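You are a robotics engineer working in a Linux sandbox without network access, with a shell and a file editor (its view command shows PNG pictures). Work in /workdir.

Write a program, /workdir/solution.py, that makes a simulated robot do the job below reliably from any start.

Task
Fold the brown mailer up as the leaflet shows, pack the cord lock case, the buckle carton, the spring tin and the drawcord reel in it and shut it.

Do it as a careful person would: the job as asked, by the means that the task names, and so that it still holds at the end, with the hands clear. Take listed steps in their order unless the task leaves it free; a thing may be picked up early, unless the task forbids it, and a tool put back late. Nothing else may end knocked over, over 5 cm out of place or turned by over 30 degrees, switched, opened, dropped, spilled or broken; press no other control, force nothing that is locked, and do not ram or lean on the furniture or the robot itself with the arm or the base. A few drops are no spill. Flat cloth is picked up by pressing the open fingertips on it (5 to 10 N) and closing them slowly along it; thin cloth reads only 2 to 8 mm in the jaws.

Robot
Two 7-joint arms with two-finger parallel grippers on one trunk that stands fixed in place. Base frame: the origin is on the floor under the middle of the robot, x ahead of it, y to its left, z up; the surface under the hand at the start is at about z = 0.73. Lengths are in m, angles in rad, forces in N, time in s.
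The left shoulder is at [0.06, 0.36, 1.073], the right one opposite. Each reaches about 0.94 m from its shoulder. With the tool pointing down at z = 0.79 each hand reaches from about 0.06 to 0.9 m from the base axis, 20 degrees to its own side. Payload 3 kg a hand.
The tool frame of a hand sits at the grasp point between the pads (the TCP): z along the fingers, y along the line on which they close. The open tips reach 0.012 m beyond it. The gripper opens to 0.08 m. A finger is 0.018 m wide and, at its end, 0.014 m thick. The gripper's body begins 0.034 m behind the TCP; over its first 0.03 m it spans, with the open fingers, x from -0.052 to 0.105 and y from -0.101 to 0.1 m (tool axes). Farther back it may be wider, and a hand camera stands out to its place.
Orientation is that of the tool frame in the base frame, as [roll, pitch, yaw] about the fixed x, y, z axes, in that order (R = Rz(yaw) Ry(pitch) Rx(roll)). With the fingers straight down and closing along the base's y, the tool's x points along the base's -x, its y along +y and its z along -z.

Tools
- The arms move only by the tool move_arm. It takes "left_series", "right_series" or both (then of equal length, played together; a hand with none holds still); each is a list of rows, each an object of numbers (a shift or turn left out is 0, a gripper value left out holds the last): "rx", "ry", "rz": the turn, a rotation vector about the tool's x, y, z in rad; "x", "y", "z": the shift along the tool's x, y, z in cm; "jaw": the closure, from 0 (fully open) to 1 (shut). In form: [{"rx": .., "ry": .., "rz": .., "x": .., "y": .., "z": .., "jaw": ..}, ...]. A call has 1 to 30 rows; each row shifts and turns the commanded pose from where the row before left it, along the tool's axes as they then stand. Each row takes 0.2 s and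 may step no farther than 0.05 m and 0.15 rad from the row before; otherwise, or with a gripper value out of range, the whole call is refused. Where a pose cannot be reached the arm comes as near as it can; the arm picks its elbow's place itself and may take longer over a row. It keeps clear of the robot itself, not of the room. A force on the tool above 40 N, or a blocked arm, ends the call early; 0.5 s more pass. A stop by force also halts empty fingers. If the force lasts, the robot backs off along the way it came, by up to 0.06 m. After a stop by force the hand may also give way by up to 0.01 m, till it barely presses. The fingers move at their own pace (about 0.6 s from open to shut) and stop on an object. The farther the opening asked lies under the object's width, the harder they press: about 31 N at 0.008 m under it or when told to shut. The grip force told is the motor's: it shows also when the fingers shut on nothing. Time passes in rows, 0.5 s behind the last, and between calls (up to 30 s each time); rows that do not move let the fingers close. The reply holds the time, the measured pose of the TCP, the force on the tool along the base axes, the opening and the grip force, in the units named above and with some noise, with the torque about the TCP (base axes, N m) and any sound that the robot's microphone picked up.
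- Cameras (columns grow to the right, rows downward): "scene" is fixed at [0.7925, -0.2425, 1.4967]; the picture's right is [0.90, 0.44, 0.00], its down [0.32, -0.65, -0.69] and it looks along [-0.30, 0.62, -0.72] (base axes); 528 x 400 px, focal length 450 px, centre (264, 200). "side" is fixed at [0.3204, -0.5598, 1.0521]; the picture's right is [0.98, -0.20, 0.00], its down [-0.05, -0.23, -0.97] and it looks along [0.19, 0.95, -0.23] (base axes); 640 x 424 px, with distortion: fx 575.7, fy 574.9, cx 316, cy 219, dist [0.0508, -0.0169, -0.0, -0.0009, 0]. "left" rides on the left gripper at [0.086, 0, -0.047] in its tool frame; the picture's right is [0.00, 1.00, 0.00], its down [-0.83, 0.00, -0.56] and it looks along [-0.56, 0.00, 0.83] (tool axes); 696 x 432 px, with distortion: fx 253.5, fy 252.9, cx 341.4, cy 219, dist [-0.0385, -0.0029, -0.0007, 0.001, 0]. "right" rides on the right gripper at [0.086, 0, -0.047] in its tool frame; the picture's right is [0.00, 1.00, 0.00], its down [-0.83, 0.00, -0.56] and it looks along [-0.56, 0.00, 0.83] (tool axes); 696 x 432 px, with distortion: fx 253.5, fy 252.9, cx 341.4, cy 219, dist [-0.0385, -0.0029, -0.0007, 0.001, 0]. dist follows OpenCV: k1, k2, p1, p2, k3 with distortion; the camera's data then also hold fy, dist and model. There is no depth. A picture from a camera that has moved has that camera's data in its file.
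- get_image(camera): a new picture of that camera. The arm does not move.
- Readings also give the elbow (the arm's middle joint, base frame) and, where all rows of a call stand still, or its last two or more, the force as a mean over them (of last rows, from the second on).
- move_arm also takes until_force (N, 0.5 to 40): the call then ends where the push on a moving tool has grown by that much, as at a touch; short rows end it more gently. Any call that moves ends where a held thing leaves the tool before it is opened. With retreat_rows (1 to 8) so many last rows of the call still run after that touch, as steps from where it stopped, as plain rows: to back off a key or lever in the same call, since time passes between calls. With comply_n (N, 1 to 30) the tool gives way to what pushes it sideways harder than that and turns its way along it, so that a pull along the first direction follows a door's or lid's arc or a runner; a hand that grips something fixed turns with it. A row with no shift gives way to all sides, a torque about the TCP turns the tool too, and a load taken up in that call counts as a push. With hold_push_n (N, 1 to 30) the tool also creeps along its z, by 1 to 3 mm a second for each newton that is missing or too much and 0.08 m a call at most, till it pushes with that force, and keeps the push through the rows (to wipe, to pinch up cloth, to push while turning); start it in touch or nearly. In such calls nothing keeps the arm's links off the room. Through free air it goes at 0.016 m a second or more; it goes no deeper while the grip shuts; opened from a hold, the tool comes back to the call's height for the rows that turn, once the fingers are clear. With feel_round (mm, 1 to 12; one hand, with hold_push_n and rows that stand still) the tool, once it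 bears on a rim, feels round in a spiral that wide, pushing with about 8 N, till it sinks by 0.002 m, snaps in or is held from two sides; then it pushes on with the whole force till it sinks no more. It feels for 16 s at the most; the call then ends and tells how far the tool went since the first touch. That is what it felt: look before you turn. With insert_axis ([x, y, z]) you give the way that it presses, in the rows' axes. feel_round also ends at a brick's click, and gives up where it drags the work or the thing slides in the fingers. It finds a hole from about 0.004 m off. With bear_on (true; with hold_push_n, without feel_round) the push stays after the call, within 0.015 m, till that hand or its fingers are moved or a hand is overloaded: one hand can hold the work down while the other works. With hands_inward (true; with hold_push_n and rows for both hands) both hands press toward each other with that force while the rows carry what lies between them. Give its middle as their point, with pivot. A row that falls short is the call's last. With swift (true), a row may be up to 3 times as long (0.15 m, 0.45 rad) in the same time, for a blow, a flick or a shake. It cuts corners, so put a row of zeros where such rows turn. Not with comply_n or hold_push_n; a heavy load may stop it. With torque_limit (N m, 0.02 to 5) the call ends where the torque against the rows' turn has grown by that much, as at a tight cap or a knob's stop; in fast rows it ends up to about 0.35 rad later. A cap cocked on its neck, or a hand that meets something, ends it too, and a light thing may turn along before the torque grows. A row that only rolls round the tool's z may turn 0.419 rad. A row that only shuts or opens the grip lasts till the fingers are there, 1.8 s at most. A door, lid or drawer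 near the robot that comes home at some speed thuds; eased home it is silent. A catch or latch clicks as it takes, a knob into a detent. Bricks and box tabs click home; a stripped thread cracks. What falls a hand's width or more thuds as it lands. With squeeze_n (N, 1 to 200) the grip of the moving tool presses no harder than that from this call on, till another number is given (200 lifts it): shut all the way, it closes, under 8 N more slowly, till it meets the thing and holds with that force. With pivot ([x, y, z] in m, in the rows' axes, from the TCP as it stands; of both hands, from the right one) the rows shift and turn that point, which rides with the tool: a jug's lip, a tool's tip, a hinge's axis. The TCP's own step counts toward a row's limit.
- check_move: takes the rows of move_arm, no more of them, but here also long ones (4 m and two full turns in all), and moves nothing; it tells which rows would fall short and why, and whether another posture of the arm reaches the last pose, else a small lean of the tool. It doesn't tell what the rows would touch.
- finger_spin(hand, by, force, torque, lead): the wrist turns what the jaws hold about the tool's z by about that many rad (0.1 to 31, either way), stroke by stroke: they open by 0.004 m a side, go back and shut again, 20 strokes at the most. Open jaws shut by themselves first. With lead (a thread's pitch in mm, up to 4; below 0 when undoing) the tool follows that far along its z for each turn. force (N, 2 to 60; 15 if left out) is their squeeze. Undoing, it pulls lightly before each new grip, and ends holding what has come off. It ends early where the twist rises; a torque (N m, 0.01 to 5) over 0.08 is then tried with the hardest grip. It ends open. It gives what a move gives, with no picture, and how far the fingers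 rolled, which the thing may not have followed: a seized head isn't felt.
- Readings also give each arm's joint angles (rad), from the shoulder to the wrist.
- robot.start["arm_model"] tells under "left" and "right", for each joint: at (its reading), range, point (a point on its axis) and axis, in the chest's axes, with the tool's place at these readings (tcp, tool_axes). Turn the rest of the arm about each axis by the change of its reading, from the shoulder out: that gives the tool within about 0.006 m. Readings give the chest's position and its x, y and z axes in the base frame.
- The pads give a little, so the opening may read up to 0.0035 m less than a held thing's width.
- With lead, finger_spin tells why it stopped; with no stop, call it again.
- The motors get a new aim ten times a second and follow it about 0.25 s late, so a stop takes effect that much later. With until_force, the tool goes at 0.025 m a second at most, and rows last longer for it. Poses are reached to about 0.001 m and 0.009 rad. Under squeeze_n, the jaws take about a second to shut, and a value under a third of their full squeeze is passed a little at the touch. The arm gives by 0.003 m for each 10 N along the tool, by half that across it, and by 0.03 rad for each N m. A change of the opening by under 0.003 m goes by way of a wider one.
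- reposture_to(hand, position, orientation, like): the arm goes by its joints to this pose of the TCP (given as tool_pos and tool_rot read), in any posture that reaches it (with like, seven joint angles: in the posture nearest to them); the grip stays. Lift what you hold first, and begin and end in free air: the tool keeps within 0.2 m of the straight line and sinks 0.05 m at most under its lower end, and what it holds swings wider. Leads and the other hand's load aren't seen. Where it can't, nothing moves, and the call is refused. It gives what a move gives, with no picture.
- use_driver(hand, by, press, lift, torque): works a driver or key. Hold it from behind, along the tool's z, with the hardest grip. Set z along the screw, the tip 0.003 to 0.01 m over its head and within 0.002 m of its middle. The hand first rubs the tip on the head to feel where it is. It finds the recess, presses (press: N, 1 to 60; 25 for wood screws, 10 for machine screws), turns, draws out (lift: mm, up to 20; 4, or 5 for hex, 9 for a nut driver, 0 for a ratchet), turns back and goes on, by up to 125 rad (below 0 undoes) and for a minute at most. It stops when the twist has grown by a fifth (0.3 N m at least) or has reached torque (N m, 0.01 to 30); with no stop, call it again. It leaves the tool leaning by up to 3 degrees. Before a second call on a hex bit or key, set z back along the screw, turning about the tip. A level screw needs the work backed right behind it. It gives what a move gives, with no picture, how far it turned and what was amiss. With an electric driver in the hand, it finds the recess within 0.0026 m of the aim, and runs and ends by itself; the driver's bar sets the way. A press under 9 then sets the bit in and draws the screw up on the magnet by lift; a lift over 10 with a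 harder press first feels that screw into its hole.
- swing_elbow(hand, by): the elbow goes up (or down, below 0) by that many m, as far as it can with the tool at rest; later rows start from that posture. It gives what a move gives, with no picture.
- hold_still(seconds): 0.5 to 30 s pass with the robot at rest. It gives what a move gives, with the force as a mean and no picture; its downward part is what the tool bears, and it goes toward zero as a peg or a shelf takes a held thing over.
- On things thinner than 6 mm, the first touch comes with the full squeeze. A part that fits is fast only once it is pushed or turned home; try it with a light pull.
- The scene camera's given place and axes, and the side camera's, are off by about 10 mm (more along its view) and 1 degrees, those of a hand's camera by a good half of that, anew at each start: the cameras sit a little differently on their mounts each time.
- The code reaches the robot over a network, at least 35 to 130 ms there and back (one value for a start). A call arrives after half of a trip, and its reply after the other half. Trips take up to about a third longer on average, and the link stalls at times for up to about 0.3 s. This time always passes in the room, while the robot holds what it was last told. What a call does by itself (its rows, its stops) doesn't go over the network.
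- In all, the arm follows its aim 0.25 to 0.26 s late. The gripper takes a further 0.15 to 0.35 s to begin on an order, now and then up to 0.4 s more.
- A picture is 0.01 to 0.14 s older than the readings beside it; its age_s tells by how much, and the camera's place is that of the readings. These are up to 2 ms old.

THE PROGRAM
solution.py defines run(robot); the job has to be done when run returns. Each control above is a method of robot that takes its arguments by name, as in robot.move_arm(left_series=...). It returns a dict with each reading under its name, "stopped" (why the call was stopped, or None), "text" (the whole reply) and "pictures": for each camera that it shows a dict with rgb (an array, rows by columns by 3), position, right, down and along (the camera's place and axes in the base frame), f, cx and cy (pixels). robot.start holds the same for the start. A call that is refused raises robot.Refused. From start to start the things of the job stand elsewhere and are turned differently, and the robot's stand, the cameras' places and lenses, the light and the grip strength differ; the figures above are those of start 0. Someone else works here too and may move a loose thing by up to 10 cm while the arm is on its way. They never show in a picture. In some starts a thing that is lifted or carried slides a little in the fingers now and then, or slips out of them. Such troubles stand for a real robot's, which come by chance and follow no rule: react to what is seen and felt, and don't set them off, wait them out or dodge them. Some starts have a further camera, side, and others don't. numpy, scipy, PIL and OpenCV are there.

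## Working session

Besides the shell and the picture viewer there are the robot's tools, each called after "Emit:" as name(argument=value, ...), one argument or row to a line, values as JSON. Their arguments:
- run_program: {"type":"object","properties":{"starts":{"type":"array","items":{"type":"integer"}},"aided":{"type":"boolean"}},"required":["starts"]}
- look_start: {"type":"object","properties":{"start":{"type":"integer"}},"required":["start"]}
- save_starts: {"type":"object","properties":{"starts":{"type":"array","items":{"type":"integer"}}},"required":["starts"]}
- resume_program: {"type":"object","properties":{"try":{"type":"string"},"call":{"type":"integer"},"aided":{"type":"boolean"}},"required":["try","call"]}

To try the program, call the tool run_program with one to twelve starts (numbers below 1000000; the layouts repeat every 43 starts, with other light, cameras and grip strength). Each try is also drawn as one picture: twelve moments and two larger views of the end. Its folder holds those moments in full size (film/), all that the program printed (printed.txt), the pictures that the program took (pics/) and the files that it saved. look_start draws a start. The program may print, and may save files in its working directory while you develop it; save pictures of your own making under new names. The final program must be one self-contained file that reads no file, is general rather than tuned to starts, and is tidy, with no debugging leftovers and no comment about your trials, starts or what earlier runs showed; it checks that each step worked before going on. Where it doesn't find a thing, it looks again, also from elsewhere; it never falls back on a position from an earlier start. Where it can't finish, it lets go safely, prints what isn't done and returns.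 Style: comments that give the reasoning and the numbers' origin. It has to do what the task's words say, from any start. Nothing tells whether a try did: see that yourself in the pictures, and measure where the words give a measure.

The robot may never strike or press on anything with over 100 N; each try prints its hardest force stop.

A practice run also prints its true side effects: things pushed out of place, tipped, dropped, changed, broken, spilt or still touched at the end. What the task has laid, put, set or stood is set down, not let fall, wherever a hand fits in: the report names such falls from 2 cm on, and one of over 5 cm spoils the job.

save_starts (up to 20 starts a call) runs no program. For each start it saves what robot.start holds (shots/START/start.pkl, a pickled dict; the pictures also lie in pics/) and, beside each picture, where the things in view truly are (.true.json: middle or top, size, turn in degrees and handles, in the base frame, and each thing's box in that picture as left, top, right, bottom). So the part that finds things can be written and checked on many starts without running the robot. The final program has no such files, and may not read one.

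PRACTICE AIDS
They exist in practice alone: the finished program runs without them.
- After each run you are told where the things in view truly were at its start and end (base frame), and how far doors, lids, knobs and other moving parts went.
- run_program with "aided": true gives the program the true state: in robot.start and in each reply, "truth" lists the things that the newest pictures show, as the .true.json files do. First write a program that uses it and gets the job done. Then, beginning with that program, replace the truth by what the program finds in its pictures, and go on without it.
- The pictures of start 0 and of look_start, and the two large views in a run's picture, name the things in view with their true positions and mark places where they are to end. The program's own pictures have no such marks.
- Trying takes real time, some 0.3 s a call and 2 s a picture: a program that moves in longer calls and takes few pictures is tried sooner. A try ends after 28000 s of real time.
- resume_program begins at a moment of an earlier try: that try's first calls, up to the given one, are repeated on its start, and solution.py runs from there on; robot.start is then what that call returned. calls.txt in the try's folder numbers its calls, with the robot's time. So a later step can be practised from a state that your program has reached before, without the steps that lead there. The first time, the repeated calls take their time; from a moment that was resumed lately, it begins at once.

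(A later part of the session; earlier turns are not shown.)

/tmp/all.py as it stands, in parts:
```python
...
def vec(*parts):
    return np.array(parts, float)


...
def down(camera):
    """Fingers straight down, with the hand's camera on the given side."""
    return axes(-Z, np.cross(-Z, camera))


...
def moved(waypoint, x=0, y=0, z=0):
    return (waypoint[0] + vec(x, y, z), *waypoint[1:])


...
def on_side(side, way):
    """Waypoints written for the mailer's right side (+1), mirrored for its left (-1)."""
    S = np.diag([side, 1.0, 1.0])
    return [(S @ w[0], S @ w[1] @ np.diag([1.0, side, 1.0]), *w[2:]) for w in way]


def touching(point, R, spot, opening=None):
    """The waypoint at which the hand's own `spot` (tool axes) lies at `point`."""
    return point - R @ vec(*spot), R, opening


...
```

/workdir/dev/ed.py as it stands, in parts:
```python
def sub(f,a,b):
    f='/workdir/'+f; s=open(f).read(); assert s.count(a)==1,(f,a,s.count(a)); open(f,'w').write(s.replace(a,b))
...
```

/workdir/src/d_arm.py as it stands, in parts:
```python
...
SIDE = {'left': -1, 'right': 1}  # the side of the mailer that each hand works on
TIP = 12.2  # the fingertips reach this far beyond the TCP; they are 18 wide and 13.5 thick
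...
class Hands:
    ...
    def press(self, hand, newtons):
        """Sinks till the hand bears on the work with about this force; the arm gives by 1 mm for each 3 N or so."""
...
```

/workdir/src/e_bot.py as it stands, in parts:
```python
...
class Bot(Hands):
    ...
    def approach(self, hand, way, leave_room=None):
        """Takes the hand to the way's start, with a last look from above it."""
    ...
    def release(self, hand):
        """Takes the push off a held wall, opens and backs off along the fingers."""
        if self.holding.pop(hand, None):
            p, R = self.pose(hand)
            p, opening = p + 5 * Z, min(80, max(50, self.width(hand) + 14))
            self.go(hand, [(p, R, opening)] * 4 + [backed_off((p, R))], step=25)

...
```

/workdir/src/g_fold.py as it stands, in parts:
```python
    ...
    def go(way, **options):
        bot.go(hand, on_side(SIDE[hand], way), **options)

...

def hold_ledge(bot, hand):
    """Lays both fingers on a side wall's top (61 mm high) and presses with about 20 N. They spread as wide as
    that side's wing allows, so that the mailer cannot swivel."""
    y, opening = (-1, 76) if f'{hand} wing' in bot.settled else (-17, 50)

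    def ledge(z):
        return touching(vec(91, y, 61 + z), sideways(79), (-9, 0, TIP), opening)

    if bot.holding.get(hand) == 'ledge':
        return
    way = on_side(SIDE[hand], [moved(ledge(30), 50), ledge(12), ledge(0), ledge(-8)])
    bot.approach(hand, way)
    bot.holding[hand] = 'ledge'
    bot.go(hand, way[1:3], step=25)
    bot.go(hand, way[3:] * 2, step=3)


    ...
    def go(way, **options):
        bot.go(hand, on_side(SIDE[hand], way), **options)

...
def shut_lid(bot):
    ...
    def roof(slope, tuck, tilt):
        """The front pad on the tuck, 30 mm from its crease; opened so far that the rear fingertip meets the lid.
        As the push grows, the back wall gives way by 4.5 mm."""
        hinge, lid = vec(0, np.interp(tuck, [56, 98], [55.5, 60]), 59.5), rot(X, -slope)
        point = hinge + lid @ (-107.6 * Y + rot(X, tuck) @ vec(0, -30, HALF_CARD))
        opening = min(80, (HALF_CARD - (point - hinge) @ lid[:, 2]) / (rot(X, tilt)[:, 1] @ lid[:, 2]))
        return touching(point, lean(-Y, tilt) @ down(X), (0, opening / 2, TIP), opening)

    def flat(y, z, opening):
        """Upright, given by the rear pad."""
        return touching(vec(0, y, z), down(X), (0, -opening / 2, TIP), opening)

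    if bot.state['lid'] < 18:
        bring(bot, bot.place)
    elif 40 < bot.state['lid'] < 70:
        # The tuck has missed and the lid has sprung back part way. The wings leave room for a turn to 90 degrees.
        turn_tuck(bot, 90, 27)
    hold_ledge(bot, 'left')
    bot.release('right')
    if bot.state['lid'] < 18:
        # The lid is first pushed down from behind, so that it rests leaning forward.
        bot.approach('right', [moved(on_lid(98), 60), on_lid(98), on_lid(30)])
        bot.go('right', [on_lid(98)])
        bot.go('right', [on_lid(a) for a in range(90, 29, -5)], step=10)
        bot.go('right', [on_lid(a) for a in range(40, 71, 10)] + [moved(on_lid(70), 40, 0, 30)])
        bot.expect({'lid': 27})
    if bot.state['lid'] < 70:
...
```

```bash
cd /workdir; cat src/b_see.py; cat dev/build.sh dev/s.sh dev/ov.sh
```

```text
# ---------------------------------------------------------------- seeing

CORNERS, EDGE_POINTS = panel_points(), panel_points(spacing=5)
PANEL_ENDS = np.cumsum([len(corners) for corners in CORNERS.values()])[:-1]


def sample(image, uv):
    uv = np.asarray(uv, np.float32)
    return cv2.remap(image, uv[..., 0], uv[..., 1], cv2.INTER_LINEAR, borderValue=0)


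def blur(image, sigma):
    return cv2.GaussianBlur(image, (0, 0), sigma)


class Shot:
    """A hand camera's picture, freed of distortion, with its colours told against the table's."""

    def __init__(self, picture, mount, hiding=()):
        # mount: the camera's offset from its given place (3 shifts, 3 turns); calibration updates it.
        self.mount = mount
        self.place = np.array(picture['position']) * 1000
        self.axes = np.column_stack([picture[k] for k in ('right', 'down', 'along')])
        self.f = vec(picture['f'], picture.get('fy', picture['f']))
        self.centre = vec(picture['cx'], picture['cy'])
        K = np.array([[self.f[0], 0, self.centre[0]], [0, self.f[1], self.centre[1]], [0, 0, 1]])
        rgb = cv2.undistort(np.float32(picture['rgb']), K, np.array(picture.get('dist', np.zeros(5)), float))
        self.known = np.float32(rgb.sum(2) > 0)
        for centre, radius in hiding:
            self.hide(centre, radius)
        # Log colour ratios are the same in sun and shade. Most of a picture is grey table or wall,
        # so its 35th percentile of yellowness is the colour cast.
        red, green, blue = np.moveaxis(np.log(blur(rgb, 0.7) + 4), 2, 0)
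        self.light = (red + green + blue) / 3
        yellow, rosy = (red + green) / 2 - blue, red - green
        cast = np.percentile(yellow[self.known > 0], 35)
        self.yellow = yellow - cast
        self.rosy = rosy - np.median(rosy[np.abs(self.yellow) < 0.05])
        # The card is 0.30 yellower than the table and 0.16 rosier; red and orange things are far rosier.
        self.brown = np.float32(np.clip((self.yellow - 0.05) / 0.2, 0, 1) * (self.rosy < 0.42))
        self.votes = cv2.resize((2 * self.brown - 1) * self.known, None, fx=0.5, fy=0.5, interpolation=cv2.INTER_AREA)

    def local(self, points):
        turn = Rotation.from_rotvec(np.radians(self.mount[3:])).as_matrix()
        return ((points - self.place) @ self.axes - self.mount[:3]) @ turn

    def pixels(self, points):
        q = self.local(points)
        return self.centre + self.f * q[..., :2] / np.maximum(q[..., 2:], 10)

    def hide(self, centre, radius):
        """Marks what a ball of the robot covers as unknown."""
        q = self.local(centre)
        if q[2] > radius / 2:
            across = unit(np.cross(q, X))
            angles = np.arange(0, 360, 30)[:, None]
            rim = q + radius * (cos(angles) * across + sin(angles) * np.cross(unit(q), across))
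            uv = self.centre + self.f * rim[:, :2] / np.maximum(rim[:, 2:], 5)
            cv2.fillConvexPoly(self.known, cv2.convexHull(np.int32(uv)), 0)

    def from_above(self, image, xs, ys, height=0.0):
        """The image laid on a level grid (rows x, columns y), and where on it anything was seen."""
        grid = np.stack(np.broadcast_arrays(xs[:, None], ys, TABLE + height), 2)
        uv = self.pixels(grid)
        return sample(image, uv), (sample(self.known, uv) > 0.99) & (self.local(grid)[..., 2] > 10)

    def silhouette(self, corners, scale):
        """The mailer's silhouette, from its corners in the base frame, at `scale` times the picture's size."""
        mask = np.zeros([int(n * scale) for n in self.known.shape], np.uint8)
        uv = np.int32(np.round(16 * ((self.pixels(corners) + 0.5) * scale - 0.5)))
        for panel in np.split(uv, PANEL_ENDS):
            for face in np.split(panel, 2):
                cv2.fillPoly(mask, [face], 1, shift=4)
        return mask

    def on_mailer(self, state, xs, ys, height, margin=7):
        """Where on a level grid the picture shows the mailer, or lies within margin / 2 pixels of it."""
        mask = cv2.dilate(self.silhouette(in_room(CORNERS, state), 1), np.ones((margin, margin)))
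        return self.from_above(np.float32(mask), xs, ys, height)[0] > 0.1

    def edge_gaps(self, state, reach):
        """For the model's edge points on its silhouette: which they are, their outward normals,
        how many pixels farther out the brown ends, and whether a clean edge was there at all."""
        drawn = np.float32(self.silhouette(in_room(CORNERS, state), 3))
        drawn = blur(cv2.resize(drawn, self.known.shape[::-1], interpolation=cv2.INTER_AREA), 1.0)
        uv = self.pixels(in_room(EDGE_POINTS, state))[None]
        normals = -np.column_stack([sample(cv2.Sobel(drawn, -1, *d), uv)[0] for d in ((1, 0), (0, 1))]) / 8
        slope = np.linalg.norm(normals, axis=1)
        which = np.flatnonzero((slope > 0.25) & (sample(drawn, uv)[0] < 0.8))
        if not len(which):
            return which, np.zeros((0, 2)), np.zeros(0), np.zeros(0, bool)
        normals = normals[which] / slope[which, None]
        lines = uv[0, which, None] + np.arange(-reach, reach + 0.5)[:, None] * normals[:, None]
        model, seen = sample(drawn, lines), sample(self.brown, lines)
        usable = (sample(self.known, lines).min(1) > 0.99) & (model[:, 0] > 0.9) & (model[:, -1] < 0.1)
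        inside, outside = seen[:, :1], seen[:, -1:]
        # The area under a step tells where the step is, whatever the blur.
        gaps = ((seen - outside) / np.maximum(inside - outside, 0.1) - model).sum(1)
        clean = (inside[:, 0] > 0.7) & (outside[:, 0] < 0.35)
        return which[usable], normals[usable], gaps[usable], clean[usable]


def overlap(shots, state):
    """Brown pixels inside the model's silhouette, less those that aren't brown."""
    corners = in_room(CORNERS, state)
    return sum(float(shot.votes[shot.silhouette(corners, 0.5) > 0].sum()) for shot in shots)


def rough_fit(shots, state, steps, halvings):
    """Climbs to the best overlap, one value at a time; steps gives each value's first step."""
    best = overlap(shots, state)
    for level in range(halvings):
        climbing = True
        while climbing:
            climbing = False
            for key, step in steps.items():
                for change in (step / 2 ** level, -step / 2 ** level):
                    trial = {**state, key: state.get(key, 0) + change}
                    score = overlap(shots, trial)
                    if score > best + 1:
                        state, best, climbing = trial, score, True
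                        break
    return state, best


def fine_fit(shots, state, spread, mounts=()):
    """Least squares on the silhouette's edges. spread: how far each free value may lie from the given one.

    The given camera mounts are fitted along with it. Returns the state and the share of the outline that fits.
    """
    keys, first, state = list(spread), dict(state), dict(state)
    # A hand camera sits some 6 mm and 0.6 degrees off its given place. The last unknown, in pixels,
    # is how much all brown edges seem to stand out.
    weight = 1 / np.r_[list(spread.values()), np.tile([6, 6, 6, 0.6, 0.6, 0.6], len(mounts)), 0.5]
    swell, share = 0.0, 0.0
    for reach in (9, 7, 5, 4, 4, 4):
        found = [shot.edge_gaps(state, reach) for shot in shots]

        def outward(trial):
            points = in_room(EDGE_POINTS, trial)
            return np.concatenate([(shot.pixels(points[which]) * normals).sum(1)
                                   for shot, (which, normals, _, _) in zip(shots, found)])

        now = outward(state)
        if len(now) < 30:
            return state, 0.0
        columns = [(outward({**state, key: state.get(key, 0) + 0.1}) - now) / 0.1 for key in keys]
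        for mount in mounts:
            for i in range(6):
                mount[i] += 0.1
                columns.append((outward(state) - now) / 0.1)
                mount[i] -= 0.1
        gaps, clean = (np.concatenate([f[i] for f in found]) for i in (2, 3))
        gaps = gaps - swell
        share = float(np.mean(clean & (np.abs(gaps) < 1.5)))
        trust = clean / np.sqrt(1 + (gaps / (reach / 4)) ** 2)
        off = np.r_[[state.get(key, 0) - first.get(key, 0) for key in keys], np.ravel(mounts), swell]
        J = np.vstack([np.column_stack(columns + [np.ones(len(now))]) * trust[:, None], np.diag(weight)])
        change = np.linalg.lstsq(J, np.r_[gaps * trust, -off * weight], rcond=None)[0]
        for key, d in zip(keys, change):
            state[key] = state.get(key, 0) + float(d)
        for i, mount in enumerate(mounts):
            mount += change[len(keys) + 6 * i:][:6]
        swell += change[-1]
    return state, share


def find_blank(shots):
    """The flat blank's rough pose: the largest brown patch on the table, tried in every turn."""
    xs, ys = np.arange(50, 1000, 5.0), np.arange(-500, 800, 5.0)
    views = [shot.from_above(shot.brown, xs, ys) for shot in shots]
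    brown = sum(view * seen for view, seen in views) / np.maximum(1, sum(seen * 1 for _, seen in views))
    count, _, stats, middles = cv2.connectedComponentsWithStats(np.uint8(brown > 0.5))
    if count < 2:
        return None
    column, row = middles[1 + np.argmax(stats[1:, cv2.CC_STAT_AREA])]
    # The blank's centre of area lies 54 mm from the base's middle, toward the lid.
    starts = [{'x': xs[0] + 5 * row + 54 * sin(yaw), 'y': ys[0] + 5 * column - 54 * cos(yaw), 'yaw': yaw}
              for yaw in range(-180, 180, 10)]
    starts.sort(key=lambda state: -overlap(shots, state))
    fits = [rough_fit(shots, state, {'x': 24, 'y': 24, 'yaw': 8}, 4) for state in starts[:4]]
    return max(fits, key=lambda fit: fit[1])[0]
#!/bin/bash
# [SLOW="{'expr':(chunk,[cams])}"] build.sh final | LAST AID ATTEMPTS [run step]
cd /workdir
if [ "$1" = final ]; then cat src/[a-z]_*.py > solution.py; else
python3 - "$@" <<'P'
import sys,glob,os,pickle
a=sys.argv[1:]; t=open('dev/tail.py').read()
for k,v in dict(LAST=a[0],AID=a[1],ATTEMPTS=a[2],RESUME=repr((a[3],int(a[4]))) if len(a)>3 else 'None',SLOW=os.environ.get('SLOW','{}'),EXTRA=open(os.environ['EXTRA']).read() if 'EXTRA' in os.environ else '').items(): t=t.replace(f'__{k}__',v)
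open('solution.py','w').write(''.join(open(f).read() for f in sorted(glob.glob('src/[a-z]_*.py')))+t)
if len(a)>3:
    L=pickle.load(open(f'runs/{a[3]}/log.pkl','rb')); n=len(open(f'runs/{a[3]}/calls.txt').read().strip().split('\n'))
    last=int([l for l in open(f'runs/{a[3]}/dbg.txt') if '=== end' in l][-1].split(']')[0][1:]); n=int(open(f'runs/{a[3]}/calls.txt').read().strip().split('\n')[-1].split()[0])
    print('resume at call',n-last+L['marks'][int(a[4])]['n'])
P
fi
python3 -m py_compile solution.py
#!/bin/bash
# s.sh run step [grep] : compact log of one step
sed -n "/=== $2 /,/=== [0-9e]/p" /workdir/runs/$1/dbg.txt | sed -E 's/ q \[.*//; s/ [A-Za-z]+=-?[0-9]+\?//g; s/ +/ /g; s/\[ /[/g; s/ \(the readings are from.*//' | grep -E "${3:-.}" | cut -c1-170
#!/bin/bash
# overview of a batch: troubles, stops, notes
for d in /workdir/runs/$1*; do echo "--- $(basename $d) $(grep -m1 '] room' $d/dbg.txt | sed -E "s/np.float64//g; s/\{'left.*//; s/'//g; s/, yaw: -90//g" | cut -d' ' -f2-)"; awk '/===/{step=$3; if($3=="end")print substr($0,1,150); next} /^[a-zA-Z]|STOP|NOTE/{ if($0 ~ /heard: click, click.\]/) next; sub(/; the commanded pose.*/,""); sub(/\(the readings.*/,""); print "  " step": " substr($0,1,140)}' $d/dbg.txt; done
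```

```bash
cd /workdir; cat dev/tail.py; ls runs | tail -12; dev/s.sh 060_start3 16 | head -50
```

```text
# ================= DEV ONLY =================
import pickle, time, json, os, sys, linecache
SLOW = __SLOW__
np.set_printoptions(precision=1, suppress=True, linewidth=200)
LAST = __LAST__
RESUME = __RESUME__
AID = __AID__
TN = {'front wall': 'front', 'back wall': 'back', 'tuck flap': 'tuck', 'left lid wing': 'left wing', 'right lid wing': 'right wing'}
AB = {'base': 'R', 'front': 'F', 'back': 'B', 'lid': 'L', 'tuck': 'T'}
for s_ in ('left', 'right'):
    for a_, b_ in (('outer wall', 'O'), ('wall top', 'P'), ('inner wall', 'I'), ('front ear', 'fe'), ('back ear', 'be'), ('wing', 'W')): AB[s_ + ' ' + a_] = s_[0] + b_
DBG = []
def dbg(*a): DBG.append(' '.join(map(str, a)))
_print = print
print = dbg
class Count:
    def __init__(s, robot): s._r = robot; s.n = 0; s.Refused = robot.Refused; s.start = robot.start; s.T = {}; s.fresh = set(); s.note(robot.start); s.clock = 0
    def note(s, r):
        t = r.get('truth') or []; t = t['things'] if isinstance(t, dict) else t
        s.T.update({x['name']: x for x in t}); s.fresh = {x['name'] for x in t}; s.clock = float((re.search(r'(?:clock|time)\D{0,4}([\d.]+)', r.get('text', '')) or [0, s.__dict__.get('clock', 0)])[1])
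    def __getattr__(s, name):
        def call(**kw):
            s.n += 1; r = getattr(s._r, name)(**kw); s.note(r)
            notes = [l for l in r['text'].split('\n') if l and not l.startswith(('clock', 'left_', 'right_', 'chest', 'left joints allow', 'right joints allow', 'stopped', 'stops so far', 'picture'))]
            if notes and name != 'get_image': dbg(f'[{s.n}] NOTE', notes)
            if r.get('stopped'): dbg(f'[{s.n}] STOP', r['stopped'][:150])
            return r
        return call
    def true(s):
        m = s.T.get('brown mailer')
        if not m: return None
        st = {'x': m['centre'][0] * 1000, 'y': m['centre'][1] * 1000, 'yaw': m['yaw'], 'base': m['tilt']}
        for n, t in s.T.items():
            k = TN.get(n[13:], n[13:])
            if 'now' in t and k in AB: st[k] = t['now']
        return st
_Bot = Bot
class Bot(_Bot):
    def say(s, *a): dbg(f'[{s.robot.n}]', *a)
    def angles(s, hand):
        t = s.robot.true()
        if not t: return ''
        m = s.robot.T['brown mailer']; R, o = s.frame[hand]; d = R.T @ (np.array(m['centre']) * 1000 - o)
        return ' '.join(f"{AB[k]}={v:.0f}{'' if any(TN.get(n[13:], n[13:]) == k for n in s.robot.fresh) else '?'}" for k, v in t.items() if k in AB and k != 'base' and abs(v) > 2.5) + f" M({d[0]:.0f},{d[1]:.0f},{d[2]:.0f}) y{wrap(m['yaw'] - np.degrees(np.arctan2(R[1, 0], R[0, 0]))):.0f} t{m['tilt']}"
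    def together(s, ways, *a, **kw):
        f = sys._getframe(1)
        while f.f_code.co_name in ('go', 'grip', 'shift', 'rise', 'together'): f = f.f_back
        src = linecache.getline('solution.py', f.f_lineno).strip(); n = len(next(iter(ways.values())))
        for key, (chunk, cams) in SLOW.items():
            if not kw.pop('whole', 0) and n > chunk and eval(key, {'fn': f.f_code.co_name, 'src': src, 'n': n, **f.f_locals}):
                for i in range(0, n, chunk):
                    s.together({h: w[i:i + chunk] for h, w in ways.items()}, *a, **kw)
                    for c in cams: s.robot.get_image(camera=c); s.say("      pic", s.angles("left"))
                return
        try: super().together(ways, *a, **kw)
        finally:
            for h in ways: s.say('   ', f'{f.f_code.co_name}:{f.f_lineno}', h[0], np.round(s.pose(h)[0]).astype(int), 'e', s.short(h), 'F', s.force(h), 'w', round(s.width(h), 1), '|', s.angles(h), 'q', np.array2string(s.joints(h)[0], precision=2))
    def swing(s, hand, way, leave_room=None):
        s.lastplan = None
        try: super().swing(hand, way, leave_room)
        except Exception: s.say('   swing FAILED', hand, s.lastplan and s.lastplan[1], s.joints(hand)); raise
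        q, c = s.lastplan
        s.say('   swing', hand[0], f'cost {c:.1f}', q[0], '' if np.abs(q[0] - s.joints(hand)[0]).max() < 0.15 else f'DIFFERS {s.joints(hand)[0]}')
    def plan(s, *a):
        s.lastplan = super().plan(*a); return s.lastplan
    def shot(s, hand, picture=None):
        picture = s.robot.get_image(camera=hand)['pictures'][hand]
        s.taken.append(dict(n=s.robot.n, hand=hand, reply={k: v for k, v in s.reply.items() if k.startswith(('left', 'right'))}, true=s.robot.true(), things={k: v for k, v in s.robot.T.items() if k in ITEMS}))
        return super().shot(hand, picture)
    def report(s, t, share, prior, doubt, hands):
        e = {k: wrap(s.state.get(k, 0) - t.get(k, 0)) if k not in 'xy' else s.state[k] - t[k] for k in s.state}
        d = rot(Z, -t['yaw']) @ vec(e['x'], e['y'], 0)
        s.say('LOOK', ''.join(h[0] for h in hands), f"{share:.2f} err({d[0]:.1f},{d[1]:.1f}) {e['yaw']:.1f}", ' '.join(f'{AB[k]}{s.state[k]:.0f}({e[k]:+.0f})' for k in e if k in AB and (abs(e[k]) > 2.5 or k in doubt)))
        return e, d
    def look(s, hands, doubt=None):
        prior = dict(s.state); t0 = time.time(); fail = None
        try: super().look(hands, doubt)
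        except Trouble as e: fail = e
        t = s.robot.true(); s.looks.append(dict(n=s.robot.n, count=len(hands), prior=prior, doubt=doubt or {}, got=dict(s.state), share=SHARE[0]))
        if t:
            e, d = s.report(t, SHARE[0], prior, doubt or {}, hands)
            if AID and (fail or np.abs(d).max() > 4 or abs(e['yaw']) > 2.5 or any(abs(e[k]) > 12 and not ('ear' in k and min(s.state[k], t.get(k, 0)) > 55) for k in (doubt or {}))):
                s.say('!!! AIDED', fail); fail = None; s.expect({k: v for k, v in t.items() if k in 'x y yaw' or k in (doubt or {})})
                for h in hands: s.set_frame(h, s.state)
        else: s.say('LOOK', f'{SHARE[0]:.2f}', {AB.get(k, k): round(v) for k, v in s.state.items()})
        if fail: raise fail
    def spot(s, name, shots, area):
        ok = super().spot(name, shots, area); t = s.robot.T.get(name)
        if ok and t: i = s.items[name]; s.say('SPOT', name, f"({i['x']:.0f},{i['y']:.0f}) err({i['x'] - t['centre'][0] * 1000:.1f},{i['y'] - t['centre'][1] * 1000:.1f}) {0 if is_round(name) else wrap(2 * (i['yaw'] - t['yaw'])) / 2:.0f} score {i['score']:.2f}")
        else: s.say('SPOT', name, ok and s.items[name])
        return ok
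SHARE = [0]; _fit = fit_mailer
def fit_mailer(*a):
    r = _fit(*a); SHARE[0] = r[1]; return r
KEEP = ('shunned', 'came_from', 'aim', 'frame', 'room', 'high', 'mount', 'state', 'items', 'holding', 'packed', 'settled', 'first_place', 'place')
def run(robot):
    t0 = time.time(); r = Count(robot); first = 0
    if RESUME:
        log = pickle.load(open(f'/workdir/runs/{RESUME[0]}/log.pkl', 'rb')); first = RESUME[1]
        r.start = {**robot.start, **log['model']}
    bot = Bot(r); bot.taken = []; bot.looks = []; marks = {}
    if RESUME:
        m = log['marks'][first]; room = Room.__new__(Room); room.__dict__ = m['room']; m['room'] = room; r.T = {**m.pop('T'), **r.T}; m.pop('n'); bot.__dict__.update(m)
    try:
        for number, (name, step) in list(enumerate(STEPS))[first:LAST + 1]:
            bot.say(f'=== {number} {name} t={r.clock:.0f} real {time.time() - t0:.0f}')
            if number: marks[number] = pickle.loads(pickle.dumps({**{k: getattr(bot, k) for k in KEEP}, 'room': bot.room.__dict__, 'T': r.T, 'n': r.n}))
            if not achieve(bot, name, step): print('Not done:', name); break
            if number == 0:
                bot.say('room', bot.room.edge, bot.room.wall, bot.room.foot(bot.place['y']), bot.first_place, bot.place, bot.mount)
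                if r.true(): bot.report(r.true(), 0, {}, {}, '')
        else:
            if LAST + 1 < len(STEPS): marks[LAST + 1] = pickle.loads(pickle.dumps({**{k: getattr(bot, k) for k in KEEP}, 'room': bot.room.__dict__, 'T': r.T, 'n': r.n}))
    finally:
        bot.say(f'=== end t={r.clock:.0f} real {time.time() - t0:.0f}', bot.angles('left'))
        open('dbg.txt', 'w').write('\n'.join(DBG) + '\n'); _print(DBG[-1][:60])
        pickle.dump(dict(marks=marks, taken=bot.taken, looks=bot.looks, mount=bot.mount, model={k: r.start[k] for k in ('arm_model', 'chest position', 'chest axes')}), open('log.pkl', 'wb'))
ATTEMPTS = __ATTEMPTS__

__EXTRA__
058_start18
058_start8
059_start10
059_start18
059_start20
059_start3
060_start18
060_start20
060_start23
060_start27
060_start3
060_start8
[370] === 16 shutting the lid t=754 real 1222
[371] swing r cost 0.2 [0.8 0.3 -0.2 2. 0.8 0.8 1.6] 
[372] LOOK r 1.00 err(-0.2,1.7) -0.2 rP88(+6) rI92(-5) lP88(-7) lI92(+6) T50(+3)
[373] approach:957 r [137 83 160] e [-1.5 0.4 -1.2] F [-0.4 0.8 -0.5] w 0.0 | lW=95 rW=97 B=91 lbe=90 lO=90 lP=95 lI=86 F=89 lfe=90 M(0,-2,1) y0 t0
[374] shut_lid:1937 r [77 83 160] e [-0.2 1.3 -0.2] F [0.9 1.1 -0.7] w 0.0 | T=47 lW=95 rW=97 lbe=90 lO=90 lP=95 lI=86 F=89 lfe=90 M(0,-2,2) y0 t0
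[375] shut_lid:1938 r [77 -8 118] e [-0.3 -1.5 0.7] F [0.2 -0.8 3.1] w 0.0 | rI=97 rP=82 L=57 lW=95 rW=97 lbe=90 lO=90 lP=95 lI=86 lfe=90 M(0,-2,1) y-1 t0
[376] shut_lid:1939 r [117 40 186] e [2.3 -0.9 1.4] F [-0.9 0. 0.9] w 0.0 | L=27 lW=95 rW=97 B=91 lbe=90 lO=90 lP=95 lI=86 F=89 lfe=90 M(0,-2,1) y-1 t0
[377] swing:839 r [117 40 246] e [1.1 0.6 -0.3] F [-0.6 0.2 -0.7] w 0.0 | T=47 L=27 lW=95 B=91 lbe=90 lO=90 lP=95 lI=86 F=89 lfe=90 M(0,-2,1) y-1 t0
[378] swing r cost 0.6 [0.9 0.5 0. 1.7 -0. 1. -0.7] 
[379] LOOK r 1.00 err(-0.6,1.3) -0.4 rP88(+6) rI92(-5) lP88(-7) lI92(+7)
[380] approach:957 r [0 -22 199] e [-0.8 -0.7 0.4] F [0.4 0.7 0.3] w 25.0 | T=47 L=27 lW=95 B=91 lbe=90 lO=90 lP=95 lI=85 F=89 lfe=90 M(1,-1,1) y0 t0
[381] shut_lid:1945 r [0 -24 86] e [-0.8 0.1 -0. ] F [-0.1 -2.1 1.7] w 53.2 | T=72 L=79 lW=96 rW=96 lbe=90 lO=90 lP=95 lI=85 F=89 lfe=90 M(-3,15,1) y6 t0
[382] shut_lid:1949 r [0 -25 76] e [-0.2 1.4 1.5] F [2.5 -0.3 7. ] w 61.0 | T=35 L=90 lW=96 rW=96 lbe=90 lO=90 lP=95 lI=85 F=89 lfe=90 M(-3,14,1) y6 t0
[383] shut_lid:1950 r [0 -35 92] e [-0.4 0.6 0.2] F [-1. -0.7 1.3] w 0.1 | T=38 L=84 lW=99 rW=96 lbe=89 lO=90 lP=95 lI=85 F=89 lfe=90 M(-1,21,1) y10 t0
[384] shut_lid:1953 r [0 -35 72] e [-0.7 1.2 4.6] F [3.7 -3.9 10.8] w 0.1 | T=14 L=93 lW=96 lbe=90 lO=90 lP=95 lI=85 F=88 rfe=90 lfe=90 M(-1,21,1) y10 t0
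[386] shut_lid:1955 r [0 -35 248] e [-0.6 4.7 1.3] F [-0.3 0.7 0.4] w 0.1 | T=30 L=81 lW=96 B=85 lbe=89 lO=90 lP=95 lI=85 F=88 lfe=90 M(-1,21,1) y10 t0
[387] release:973 l [-160 -1 91] e [0.7 -0.8 1.3] F [0.4 -0.5 -0.3] w 79.5 | T=30 L=56 lW=96 B=85 lbe=89 lO=90 lP=95 lI=85 F=88 lfe=90 M(-2,21,1) y10 t0
[388] shut_lid:1957 l [-160 -1 248] e [-0.6 1.3 -0.1] F [0.3 -0.1 0. ] w 79.5 | T=30 rP=82 L=56 lW=96 rW=96 lbe=89 lO=90 lP=95 lI=85 F=88 M(-2,21,1) y10 t0
[389] swing l cost 0.6 [0. -0.3 -0.1 2.5 -0. 1. -1.6] 
[390] swing r cost 0.1 [0.7 0. 0. 2.1 -0. 1. -0.9] 
[392] LOOK lr 1.00 err(0.9,0.6) -0.2 B85(-0) L56(+1) rP88(+6) rI92(-5) lP88(-7) lI92(+7) T29(-1)
shutting the lid: the lid has not stayed shut
[393] swing l cost 0.1 [0. -0.3 -0.1 2.5 -0. 1. -1.6] 
[394] swing r cost 0.0 [0.7 0. 0. 2.1 -0. 1. -0.9] 
[396] LOOK lr 1.00 err(0.8,0.8) -0.2 B85(+0) L56(+1) rP88(+6) rI92(-5) lP88(-7) lI92(+7) T29(-1)
[397] swing r cost 0.6 [0.8 0.3 -0.2 2.1 0.9 0.8 1.3] 
[398] LOOK r 0.99 err(-0.1,1.8) -0.2 rP88(+6) rI92(-5) lP88(-7) lI92(+7)
[399] approach:957 r [151 -1 102] e [0.2 1. 2.8] F [-0.7 0.7 1.2] w 76.1 | rI=97 T=30 rP=82 L=56 rbe=89 rO=90 rW=96 B=85 F=88 rfe=90 M(0,-2,1) y0 t0
[400] hold_ledge:1849 r [101 -1 72] e [-1.4 1.6 1. ] F [-0. -1. -0.3] w 76.1 | rI=97 T=30 rP=82 L=56 rbe=89 rO=90 rW=96 B=85 F=88 rfe=90 M(0,-2,1) y0 t0
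[401] hold_ledge:1850 r [101 -1 64] e [-1.7 1.4 8. ] F [-0.3 -3.9 18.3] w 76.2 | rI=97 T=30 rP=82 L=56 rbe=90 rO=90 rW=96 B=85 F=88 rfe=90 M(0,-2,1) y0 t0
[401] swing FAILED left 277.407956429353 [[0. -0.3 -0.1 2.5 -0. 1. -1.6]]
shutting the lid: the left arm cannot reach
[402] release:973 r [160 -1 91] e [0.5 1.9 0.7] F [-0.5 0.1 1.1] w 79.9 | rI=97 T=30 rP=82 L=56 rbe=89 rO=90 rW=96 B=85 rfe=90 M(0,-2,1) y0 t0
[403] let_go:982 r [160 -1 216] e [-1.4 0.5 0.3] F [-1.1 0. 0. ] w 79.9 | rI=97 T=30 rP=82 L=56 rbe=89 rO=90 rW=96 B=85 F=88 rfe=90 M(0,-2,1) y0 t0
[404] swing l cost 0.1 [0. -0.3 -0.1 2.5 -0. 1. -1.6] 
[405] swing r cost 0.5 [0.7 0. 0. 2.1 -0. 1. -0.9] 
[407] LOOK lr 1.00 err(0.7,0.9) -0.2 B85(+0) L56(+0) rP88(+6) rI92(-5) lP88(-7) lI92(+7) T29(-1)
[408] swing r cost 0.6 [0.8 0.3 -0.2 2.1 0.9 0.8 1.3] 
[409] LOOK r 0.99 err(-0.3,1.5) -0.1 rP88(+6) rI92(-5) lP88(-7) lI92(+7)
[410] approach:957 r [151 -1 102] e [0.9 1.3 -1.9] F [0.5 0.4 -1.6] w 75.9 | rI=97 T=30 rP=82 L=56 rbe=89 rO=90 rW=96 B=85 F=88 rfe=90 M(0,-2,1) y0 t0
[411] hold_ledge:1849 r [101 -1 72] e [1. -1. 0.4] F [0.1 -1.2 2. ] w 75.9 | rI=97 T=30 rP=82 L=56 rbe=89 rO=90 rW=96 B=85 F=88 rfe=90 M(0,-2,1) y0 t0
[412] hold_ledge:1850 r [101 -1 64] e [0.1 0.3 7.6] F [4.4 -4.1 18.5] w 76.0 | rI=97 T=30 rP=82 L=56 rbe=90 rO=90 rW=96 B=85 F=88 rfe=90 M(1,-1,1) y0 t0
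[412] swing FAILED left 278.29225012782564 [[0. -0.3 -0.1 2.5 -0. 1. -1.6]]
shutting the lid: the left arm cannot reach
[413] release:973 r [160 -1 91] e [0.2 -2.6 0.1] F [0.1 -0.6 -0.6] w 80.1 | rI=97 T=30 rP=82 L=55 rbe=89 rO=90 rW=96 F=88 rfe=90 M(1,-1,1) y0 t0
[414] let_go:982 r [160 -1 217] e [0. 0.3 0.2] F [0.5 0.2 0.4] w 80.1 | rI=97 T=30 rP=82 L=55 rbe=89 rO=90 rW=96 B=85 rfe=90 M(1,-1,1) y0 t0
[415] swing l cost 0.1 [0. -0.3 -0.1 2.5 -0. 1. -1.6] 
[416] swing r cost 0.5 [0.7 0. 0. 2.1 -0. 1. -0.9] 
[418] LOOK lr 1.00 err(0.2,0.2) -0.0 B85(+0) L55(-0) rP88(+6) rI92(-5) lP88(-7) lI92(+7) T29(-1)
[419] swing r cost 0.6 [0.8 0.3 -0.2 2.1 0.9 0.8 1.3] 
```

```bash
cd /workdir; dev/s.sh 060_start20 16 | head -40
```

```text
[336] === 16 shutting the lid t=712 real 1186
[337] swing r cost 0.2 [0.7 0.2 -0.2 2. 0.7 0.8 1.6] 
[338] LOOK r 1.00 err(0.2,1.6) -0.3 T39(-8)
[339] approach:957 r [137 83 160] e [-0.9 -0.4 -0.7] F [0. 0.3 0. ] w 0.0 | rW=95 B=89 F=89 lO=90 lbe=90 lP=89 lfe=90 lI=91 lW=93 M(-0,-2,1) y0 t0
[340] shut_lid:1937 r [77 83 160] e [0.1 -0.9 -0.6] F [0.4 0.2 1. ] w 0.0 | rW=95 F=89 lO=90 lbe=90 lP=89 lfe=90 lI=91 lW=93 T=46 M(-0,-2,1) y0 t0
[341] shut_lid:1938 r [77 -8 118] e [-0.9 -0.2 0.7] F [-0.2 0. 2.2] w 0.0 | rW=95 rP=87 rI=92 L=57 lO=90 lbe=90 lP=89 lfe=90 lI=91 lW=93 M(-0,-2,1) y0 t0
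[342] shut_lid:1939 r [117 40 186] e [1.2 -0.9 0.3] F [0.5 0.6 -0.9] w 0.0 | rW=95 B=91 L=27 F=89 lO=90 lbe=90 lP=89 lfe=90 lI=91 lW=93 M(-0,-2,1) y0 t0
[343] swing:839 r [117 40 258] e [-0.7 -0.1 -0.3] F [0. 0.4 0.5] w 0.0 | B=91 L=27 F=89 lO=90 lbe=90 lP=89 lfe=90 lI=91 lW=93 T=46 M(-0,-2,1) y0 t0
[344] swing r cost 0.6 [0.8 0.3 0.1 1.8 -0. 1. -0.7] 
[345] LOOK r 0.99 err(-0.5,2.5) -0.2 T40(-7)
[346] approach:957 r [0 -22 199] e [0.2 -0.9 -0. ] F [-1.1 0. -0.2] w 25.1 | B=91 L=27 F=89 lO=90 lbe=90 lP=89 lfe=90 lI=91 lW=93 T=46 M(0,-2,1) y0 t0
[347] shut_lid:1945 r [0 -24 86] e [-0.6 -0.6 0.6] F [0. -2.4 2.3] w 53.5 | rW=95 L=76 F=89 lO=90 lbe=90 lP=88 lfe=90 lI=91 lW=93 T=95 M(-0,2,1) y1 t0
[348] shut_lid:1949 r [0 -25 76] e [-0.3 0.5 0.7] F [0.5 -2. 3. ] w 60.9 | rW=95 L=92 F=89 lO=90 lbe=90 lP=89 lfe=90 lI=91 lW=93 T=86 M(-0,2,1) y1 t0
[349] shut_lid:1950 r [0 -35 92] e [-0. 0.4 -0.5] F [0.8 0.5 0.5] w 0.2 | rP=87 L=92 F=89 lO=90 lbe=90 lP=89 lfe=90 lI=91 lW=93 T=86 M(-0,2,1) y1 t0
[350] shut_lid:1953 r [0 -35 72] e [0.3 0.5 -0.1] F [-0. -0.1 0.7] w 0.2 | rW=95 L=97 F=89 lO=90 lbe=90 lP=89 lfe=90 lI=91 lW=93 T=82 M(-0,2,1) y1 t0
[352] shut_lid:1955 r [0 -35 255] e [0.8 1.4 0.8] F [-0.4 0.5 -1.1] w 0.2 | B=84 L=97 F=89 lO=90 lbe=90 lP=89 lfe=90 lI=91 lW=93 T=82 M(-0,2,1) y1 t0
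[353] release:973 l [-160 -1 91] e [-0.1 0.6 -1.5] F [0.6 -0.8 0.6] w 79.9 | B=84 L=97 F=89 lO=90 lbe=89 lP=89 lfe=90 lI=91 lW=93 T=82 M(-1,3,1) y1 t0
[354] shut_lid:1957 l [-160 -1 255] e [-0. 0.9 -0.3] F [0.9 -0. 1.4] w 79.9 | rW=95 rP=87 L=97 F=89 lO=90 lbe=89 lP=89 lI=91 lW=93 T=82 M(-1,3,1) y1 t0
[355] swing l cost 0.6 [0.1 -0.3 -0.1 2.5 -0. 1. -1.5] 
[356] swing r cost 0.1 [0.6 -0.1 0. 2.2 0. 1. -1. ] 
[358] LOOK lr 1.00 err(-0.3,0.4) 0.2 B84(-1) L90(-6) T90(+8)
[358] === end t=759 real 1257 rO=90 rW=95 rP=87 rI=92 rfe=90 lO=90 lbe=89 lP=89 lI=91 lW=93 M(0,-0,1) y-0 t0
```

```bash
cd /workdir/dev; cat ed.py; python3 - <<'E'
from ed import *
sub('src/g_fold.py','''    if bot.holding.get(hand) == 'ledge':
        return
    way = on_side(SIDE[hand], [moved(ledge(30), 50), ledge(12), ledge(0), ledge(-8)])
    bot.approach(hand, way)
    bot.holding[hand] = 'ledge'
    bot.go(hand, way[1:3], step=25)
    bot.go(hand, way[3:] * 2, step=3)
''','''    if bot.holding.get(hand) != 'ledge':
        way = on_side(SIDE[hand], [moved(ledge(30), 50), ledge(12), ledge(0), ledge(-8)])
        bot.approach(hand, way)
        bot.holding[hand] = 'ledge'
        bot.go(hand, way[1:3], step=25)
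        bot.go(hand, way[3:] * 2, step=3)
    bot.press(hand, newtons)
''')
sub('src/g_fold.py','def hold_ledge(bot, hand):','def hold_ledge(bot, hand, newtons=20):')
sub('src/g_fold.py','''    hold_ledge(bot, 'left')
    bot.release('right')''','''    hold_ledge(bot, 'left', 28)
    bot.release('right')''')
sub('src/g_fold.py','vec(0, np.interp(tuck, [56, 98], [55.5, 60]), 59.5)','vec(-30, np.interp(tuck, [56, 98], [55.5, 60]), 59.5)')
sub('src/g_fold.py','return touching(vec(0, y, z), down(X), (0, -opening / 2, TIP), opening)','return touching(vec(-30, y, z), down(X), (0, -opening / 2, TIP), opening)')
E
cd ..; SLOW="{'fn==\"shut_lid\" and n==10 and \"step=5\" in src':(1,['scene'])}" dev/build.sh 99 1 1 060_start3 16; dev/s.sh 060_start3 15 hold_ledge;  dev/s.sh 060_start8 15 hold_ledge; dev/s.sh 060_start23 15 hold_ledge; dev/s.sh 060_start18 15 hold_ledge; dev/s.sh 060_start20 15 hold_ledge
```

```text
def sub(f,a,b):
    f='/workdir/'+f; s=open(f).read(); assert s.count(a)==1,(f,a,s.count(a)); open(f,'w').write(s.replace(a,b))
def between(f,a,b,new):
    f='/workdir/'+f; s=open(f).read(); assert s.count(a)==1,(f,a,s.count(a)); i=s.index(a); j=s.index(b,i) if b else len(s); open(f,'w').write(s[:i]+new+s[j:])
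resume at call 370
[356] hold_ledge:1849 l [-101 -1 72] e [1. -0.1 0.9] F [-0.5 0.1 0. ] w 76.1 | rI=97 rP=82 lW=96 rO=90 lbe=90 lO=90 lP=89 lI=90 rfe=90 lfe=90 M(0,-0,1) y-0 t0
[357] hold_ledge:1850 l [-101 -1 64] e [1.3 0.1 7.5] F [1. -0.9 24.1] w 76.1 | rI=97 rP=82 lW=96 rO=90 lbe=90 lO=90 lP=89 lI=90 rfe=90 lfe=90 M(0,-0,1) y-0 t0
[329] hold_ledge:1849 l [-101 -1 72] e [0.2 -0.5 0. ] F [0.7 -0. 2.4] w 76.1 | rO=90 rP=83 lfe=90 rI=97 rfe=90 lI=91 lP=88 lbe=90 lO=90 lW=95 M(-1,-1,1) y1 t0
[330] hold_ledge:1850 l [-101 -1 64] e [1. 0. 7.3] F [-1.2 -4.7 24.9] w 76.3 | rO=90 rP=83 lfe=90 rI=97 rfe=90 lI=90 lP=90 lbe=90 lO=90 lW=95 M(-1,-1,1) y1 t0
[325] hold_ledge:1849 l [-101 -1 72] e [-0.5 1. 0.1] F [-0.4 0.4 -0.9] w 75.9 | rfe=90 rO=90 rP=83 rI=96 lfe=90 lI=91 lO=90 lbe=90 lP=88 lW=94 M(-1,-0,1) y0 t0
[326] hold_ledge:1850 l [-101 -1 64] e [0.1 1.3 7.4] F [-2.9 -2.9 26.9] w 76.1 | rfe=90 rO=90 rP=83 rI=96 lfe=90 lI=91 lO=90 lbe=90 lP=88 lW=94 M(-1,-0,1) y0 t0
[383] hold_ledge:1849 l [-101 -1 72] e [-0.6 1. -0.2] F [-0.2 0.2 3.9] w 75.8 | lW=97 lbe=90 lO=90 lI=93 rO=90 lP=87 lfe=90 rP=95 rI=85 rfe=90 M(0,-1,1) y-0 t0
[384] hold_ledge:1850 l [-101 -1 64] e [0.1 0.9 7.3] F [-2.9 -1.1 25.7] w 75.8 | lW=97 lbe=90 lO=90 lI=93 rO=90 lP=87 lfe=90 rP=95 rI=85 rfe=90 M(0,-1,1) y-0 t0
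[322] hold_ledge:1849 l [-101 -1 72] e [0.5 -0.8 0.9] F [-0.5 0.5 -0.3] w 76.0 | rO=90 rP=87 rI=92 rfe=90 lO=90 lbe=90 lP=88 lfe=90 lI=91 lW=93 M(0,-1,1) y-0 t0
[323] hold_ledge:1850 l [-101 -1 64] e [0.9 -0.3 7.1] F [-0.5 -3.2 22.9] w 76.4 | rO=90 rP=87 rI=92 rfe=90 lO=90 lbe=90 lP=88 lfe=90 lI=91 lW=93 M(0,-1,1) y-0 t0
```

Emit:
resume_program(
  try="060_start3",
  call=370,
  aided=true,
)

```text
start 3: the program ran to its end; ended at 763 s after 9 calls; force stops 5, the hardest at 47 N; side effects: cord lock case was let fall 3 cm into its place; drawcord reel was let fall 2 cm into its place; picture: runs/061_start3/film.png
truly, at the start (base frame, m): brown mailer middle [0.573, 0.222, 0.731], turned 127.0 degrees; cord lock case middle [0.57, 0.44, 0.741], turned 166.0 degrees; brown mailer inside top [0.57, 0.22, 0.733], turned 127.0 degrees; buckle carton middle [0.432, 0.491, 0.74], turned 53.0 degrees; spring tin middle [0.711, 0.405, 0.74], turned -156.0 degrees; drawcord reel middle [0.668, 0.574, 0.74], turned 146.0 degrees; brown mailer right inner wall middle [0.462, 0.372, 0.731], turned to 0.0 degrees (shut 90.0, open 0.0); brown mailer tuck flap middle [0.375, 0.075, 0.731], turned to -0.0 degrees (shut 90.0, open 0.0); brown mailer right wall top middle [0.481, 0.346, 0.731], turned to 0.0 degrees (shut 90.0, open 0.0); brown mailer lid middle [0.439, 0.122, 0.731], turned to -0.0 degrees (shut 90.0, open 0.0); brown mailer left lid wing middle [0.5, 0.039, 0.731], turned to 0.0 degrees (shut 90.0, open 0.0); brown mailer right back ear middle [0.438, 0.264, 0.731], turned to 0.0 degrees (shut 90.0, open 0.0); brown mailer right outer wall middle [0.5, 0.32, 0.731], turned to -0.0 degrees (shut 90.0, open 0.0); liner ring middle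 [0.475, -0.115, 0.75], turned -90.0 degrees; brown mailer right lid wing middle [0.377, 0.205, 0.731], turned to 0.0 degrees (shut 90.0, open 0.0); brown mailer back wall middle [0.505, 0.172, 0.731], turned to -0.0 degrees (shut 90.0, open 0.0)
truly, at the end (base frame, m): brown mailer middle [0.474, 0.142, 0.731], turned -82.0 degrees; cord lock case middle [0.495, 0.21, 0.765], turned -99.0 degrees; brown mailer inside top [0.478, 0.143, 0.733], turned -82.0 degrees; buckle carton middle [0.442, 0.184, 0.756], turned 88.0 degrees; spring tin middle [0.443, 0.146, 0.743], turned -62.0 degrees; drawcord reel middle [0.466, 0.237, 0.755], turned -105.0 degrees; brown mailer left lid wing middle [0.521, 0.253, 0.844], turned to 9.4 degrees (shut 90.0, open 0.0); brown mailer tuck flap middle [0.524, 0.149, 0.914], turned to 51.7 degrees (shut 90.0, open 0.0); brown mailer right lid wing middle [0.533, 0.058, 0.845], turned to 62.0 degrees (shut 90.0, open 0.0); brown mailer left inner wall middle [0.449, 0.318, 0.766], turned to -1.2 degrees (shut 90.0, open 0.0); brown mailer lid middle [0.538, 0.151, 0.843], turned to 0.6 degrees (shut 90.0, open 0.0); brown mailer left back ear middle [0.496, 0.249, 0.761], turned to 58.8 degrees (shut 90.0, open 0.0); brown mailer left wall top middle [0.452, 0.293, 0.746], turned to 26.4 degrees (shut 90.0, open 0.0); brown mailer left front ear middle [0.424, 0.235, 0.762], turned to 67.8 degrees (shut 90.0, open 0.0); brown mailer left outer wall middle [0.457, 0.263, 0.738], turned to 12.4 degrees (shut 90.0, open 0.0); brown mailer right wall top middle [0.486, 0.053, 0.79], turned to 85.4 degrees (shut 90.0, open 0.0)
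truly, parts that move: brown mailer right inner wall turns from 90 (shut) to 0 (open) degrees: 0 at the start, 0 to 101.7 on the way, 93.9 at the end; brown mailer tuck flap turns from 90 (shut) to 0 (open) degrees: -0 at the start, -0 to 61.1 on the way, 51.7 at the end; brown mailer right wall top turns from 90 (shut) to 0 (open) degrees: 0 at the start, -0.5 to 97.5 on the way, 85.4 at the end; brown mailer lid turns from 90 (shut) to 0 (open) degrees: -0 at the start, -2.9 to 11.1 on the way, 0.6 at the end; brown mailer left lid wing turns from 90 (shut) to 0 (open) degrees: 0 at the start, -2.8 to 12.9 on the way, 9.4 at the end; brown mailer right back ear turns from 90 (shut) to 0 (open) degrees: 0 at the start, 0 to 147.6 on the way, 89.4 at the end; brown mailer right outer wall turns from 90 (shut) to 0 (open) degrees: -0 at the start, -0.3 to 92.4 on the way, 89.5 at the end; brown mailer right lid wing turns from 90 (shut) to 0 (open) degrees: 0 at the start, -10.9 to 114.1 on the way, 62 at the end
[9] === end t=763 real 26 rI=94? T=52 rP=85 lW=9 rbe=89? rO=
```

```bash
cd /workdir; SLOW="{'fn==\"shut_lid\" and n==10 and \"step=5\" in src':(1,['scene'])}" dev/build.sh 99 1 1 060_start23 16; dev/s.sh 060_start23 16 | sed -n 10,15p;  dev/s.sh 060_start8 16 | sed -n 10,15p
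```

```text
resume at call 339
[348] LOOK r 1.00 err(0.6,0.8) -0.4 rP88(+5) rI92(-4) T53(+6)
[349] approach:957 r [0 -22 199] e [1.1 0.1 -0.9] F [0. 1.1 1. ] w 25.0 | F=89 B=91 lfe=90 lI=91 lO=90 lbe=90 lP=88 lW=94 L=27 T=47 M(-1,-1,1) y0 t0
[350] shut_lid:1945 r [0 -24 86] e [0.9 -0.2 -0.2] F [-1.1 -3.4 1.4] w 53.5 | F=89 lfe=90 lI=91 lO=90 lbe=90 lP=88 lW=93 L=80 rW=93 T=72 M(-0,13,1) y6 t0
[351] shut_lid:1949 r [0 -25 76] e [0.4 0.3 1.7] F [4. 0.9 7.1] w 61.0 | F=89 lfe=90 lI=91 lO=90 lbe=90 lP=88 lW=93 L=90 rW=93 T=36 M(-0,13,1) y6 t0
[352] shut_lid:1950 r [0 -35 92] e [0.2 -2.4 -1.5] F [-0.8 -2.4 1.1] w 0.0 | F=89 B=84 lfe=90 lI=91 lO=90 lbe=90 lP=89 lW=93 L=81 T=54 M(6,38,1) y20 t0
[353] shut_lid:1953 r [0 -35 72] e [0.5 -1.2 4.5] F [3. -8.5 12. ] w 0.0 | F=89 B=84 lfe=90 lI=91 lO=90 lbe=90 lP=89 lW=93 L=88 T=53 M(6,39,1) y20 t0
[352] LOOK r 0.99 err(-0.1,2.0) 0.1 rP88(+5) rI92(-4) lP88(-7) lI92(+6)
[353] approach:957 r [0 -22 199] e [-0.3 -0.1 0.3] F [-0.1 0.2 -0.1] w 25.1 | lfe=90 B=91 lI=86 lP=95 lbe=90 lO=90 L=27 F=89 lW=95 T=47 M(0,-2,1) y-0 t0
[354] shut_lid:1945 r [0 -24 86] e [0.3 0.1 0.6] F [1.1 -0. 2.1] w 52.5 | lfe=90 rW=96 lI=85 lP=94 lbe=91 lO=90 L=80 F=89 lW=97 T=62 M(-3,20,1) y9 t0
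[355] shut_lid:1949 r [0 -25 76] e [0.4 0.7 2. ] F [2.1 -1.5 6. ] w 60.3 | lfe=90 rW=96 lI=85 lP=94 lbe=90 lO=90 L=90 F=89 lW=95 T=33 M(-3,20,1) y9 t0
[356] shut_lid:1950 r [0 -35 92] e [0.4 -1.5 -0.2] F [1.7 -3.8 2.9] w 0.0 | lfe=90 rW=96 lI=85 lP=94 lbe=89 lO=90 L=83 F=89 lW=98 T=49 M(-0,29,1) y15 t0
[357] shut_lid:1953 r [0 -35 72] e [0.5 -1.8 3.7] F [5.3 -7.4 10.5] w 0.0 | lfe=90 rfe=90 lI=85 lP=94 lbe=90 lO=90 L=92 F=89 lW=95 T=25 M(-0,29,1) y15 t0
```

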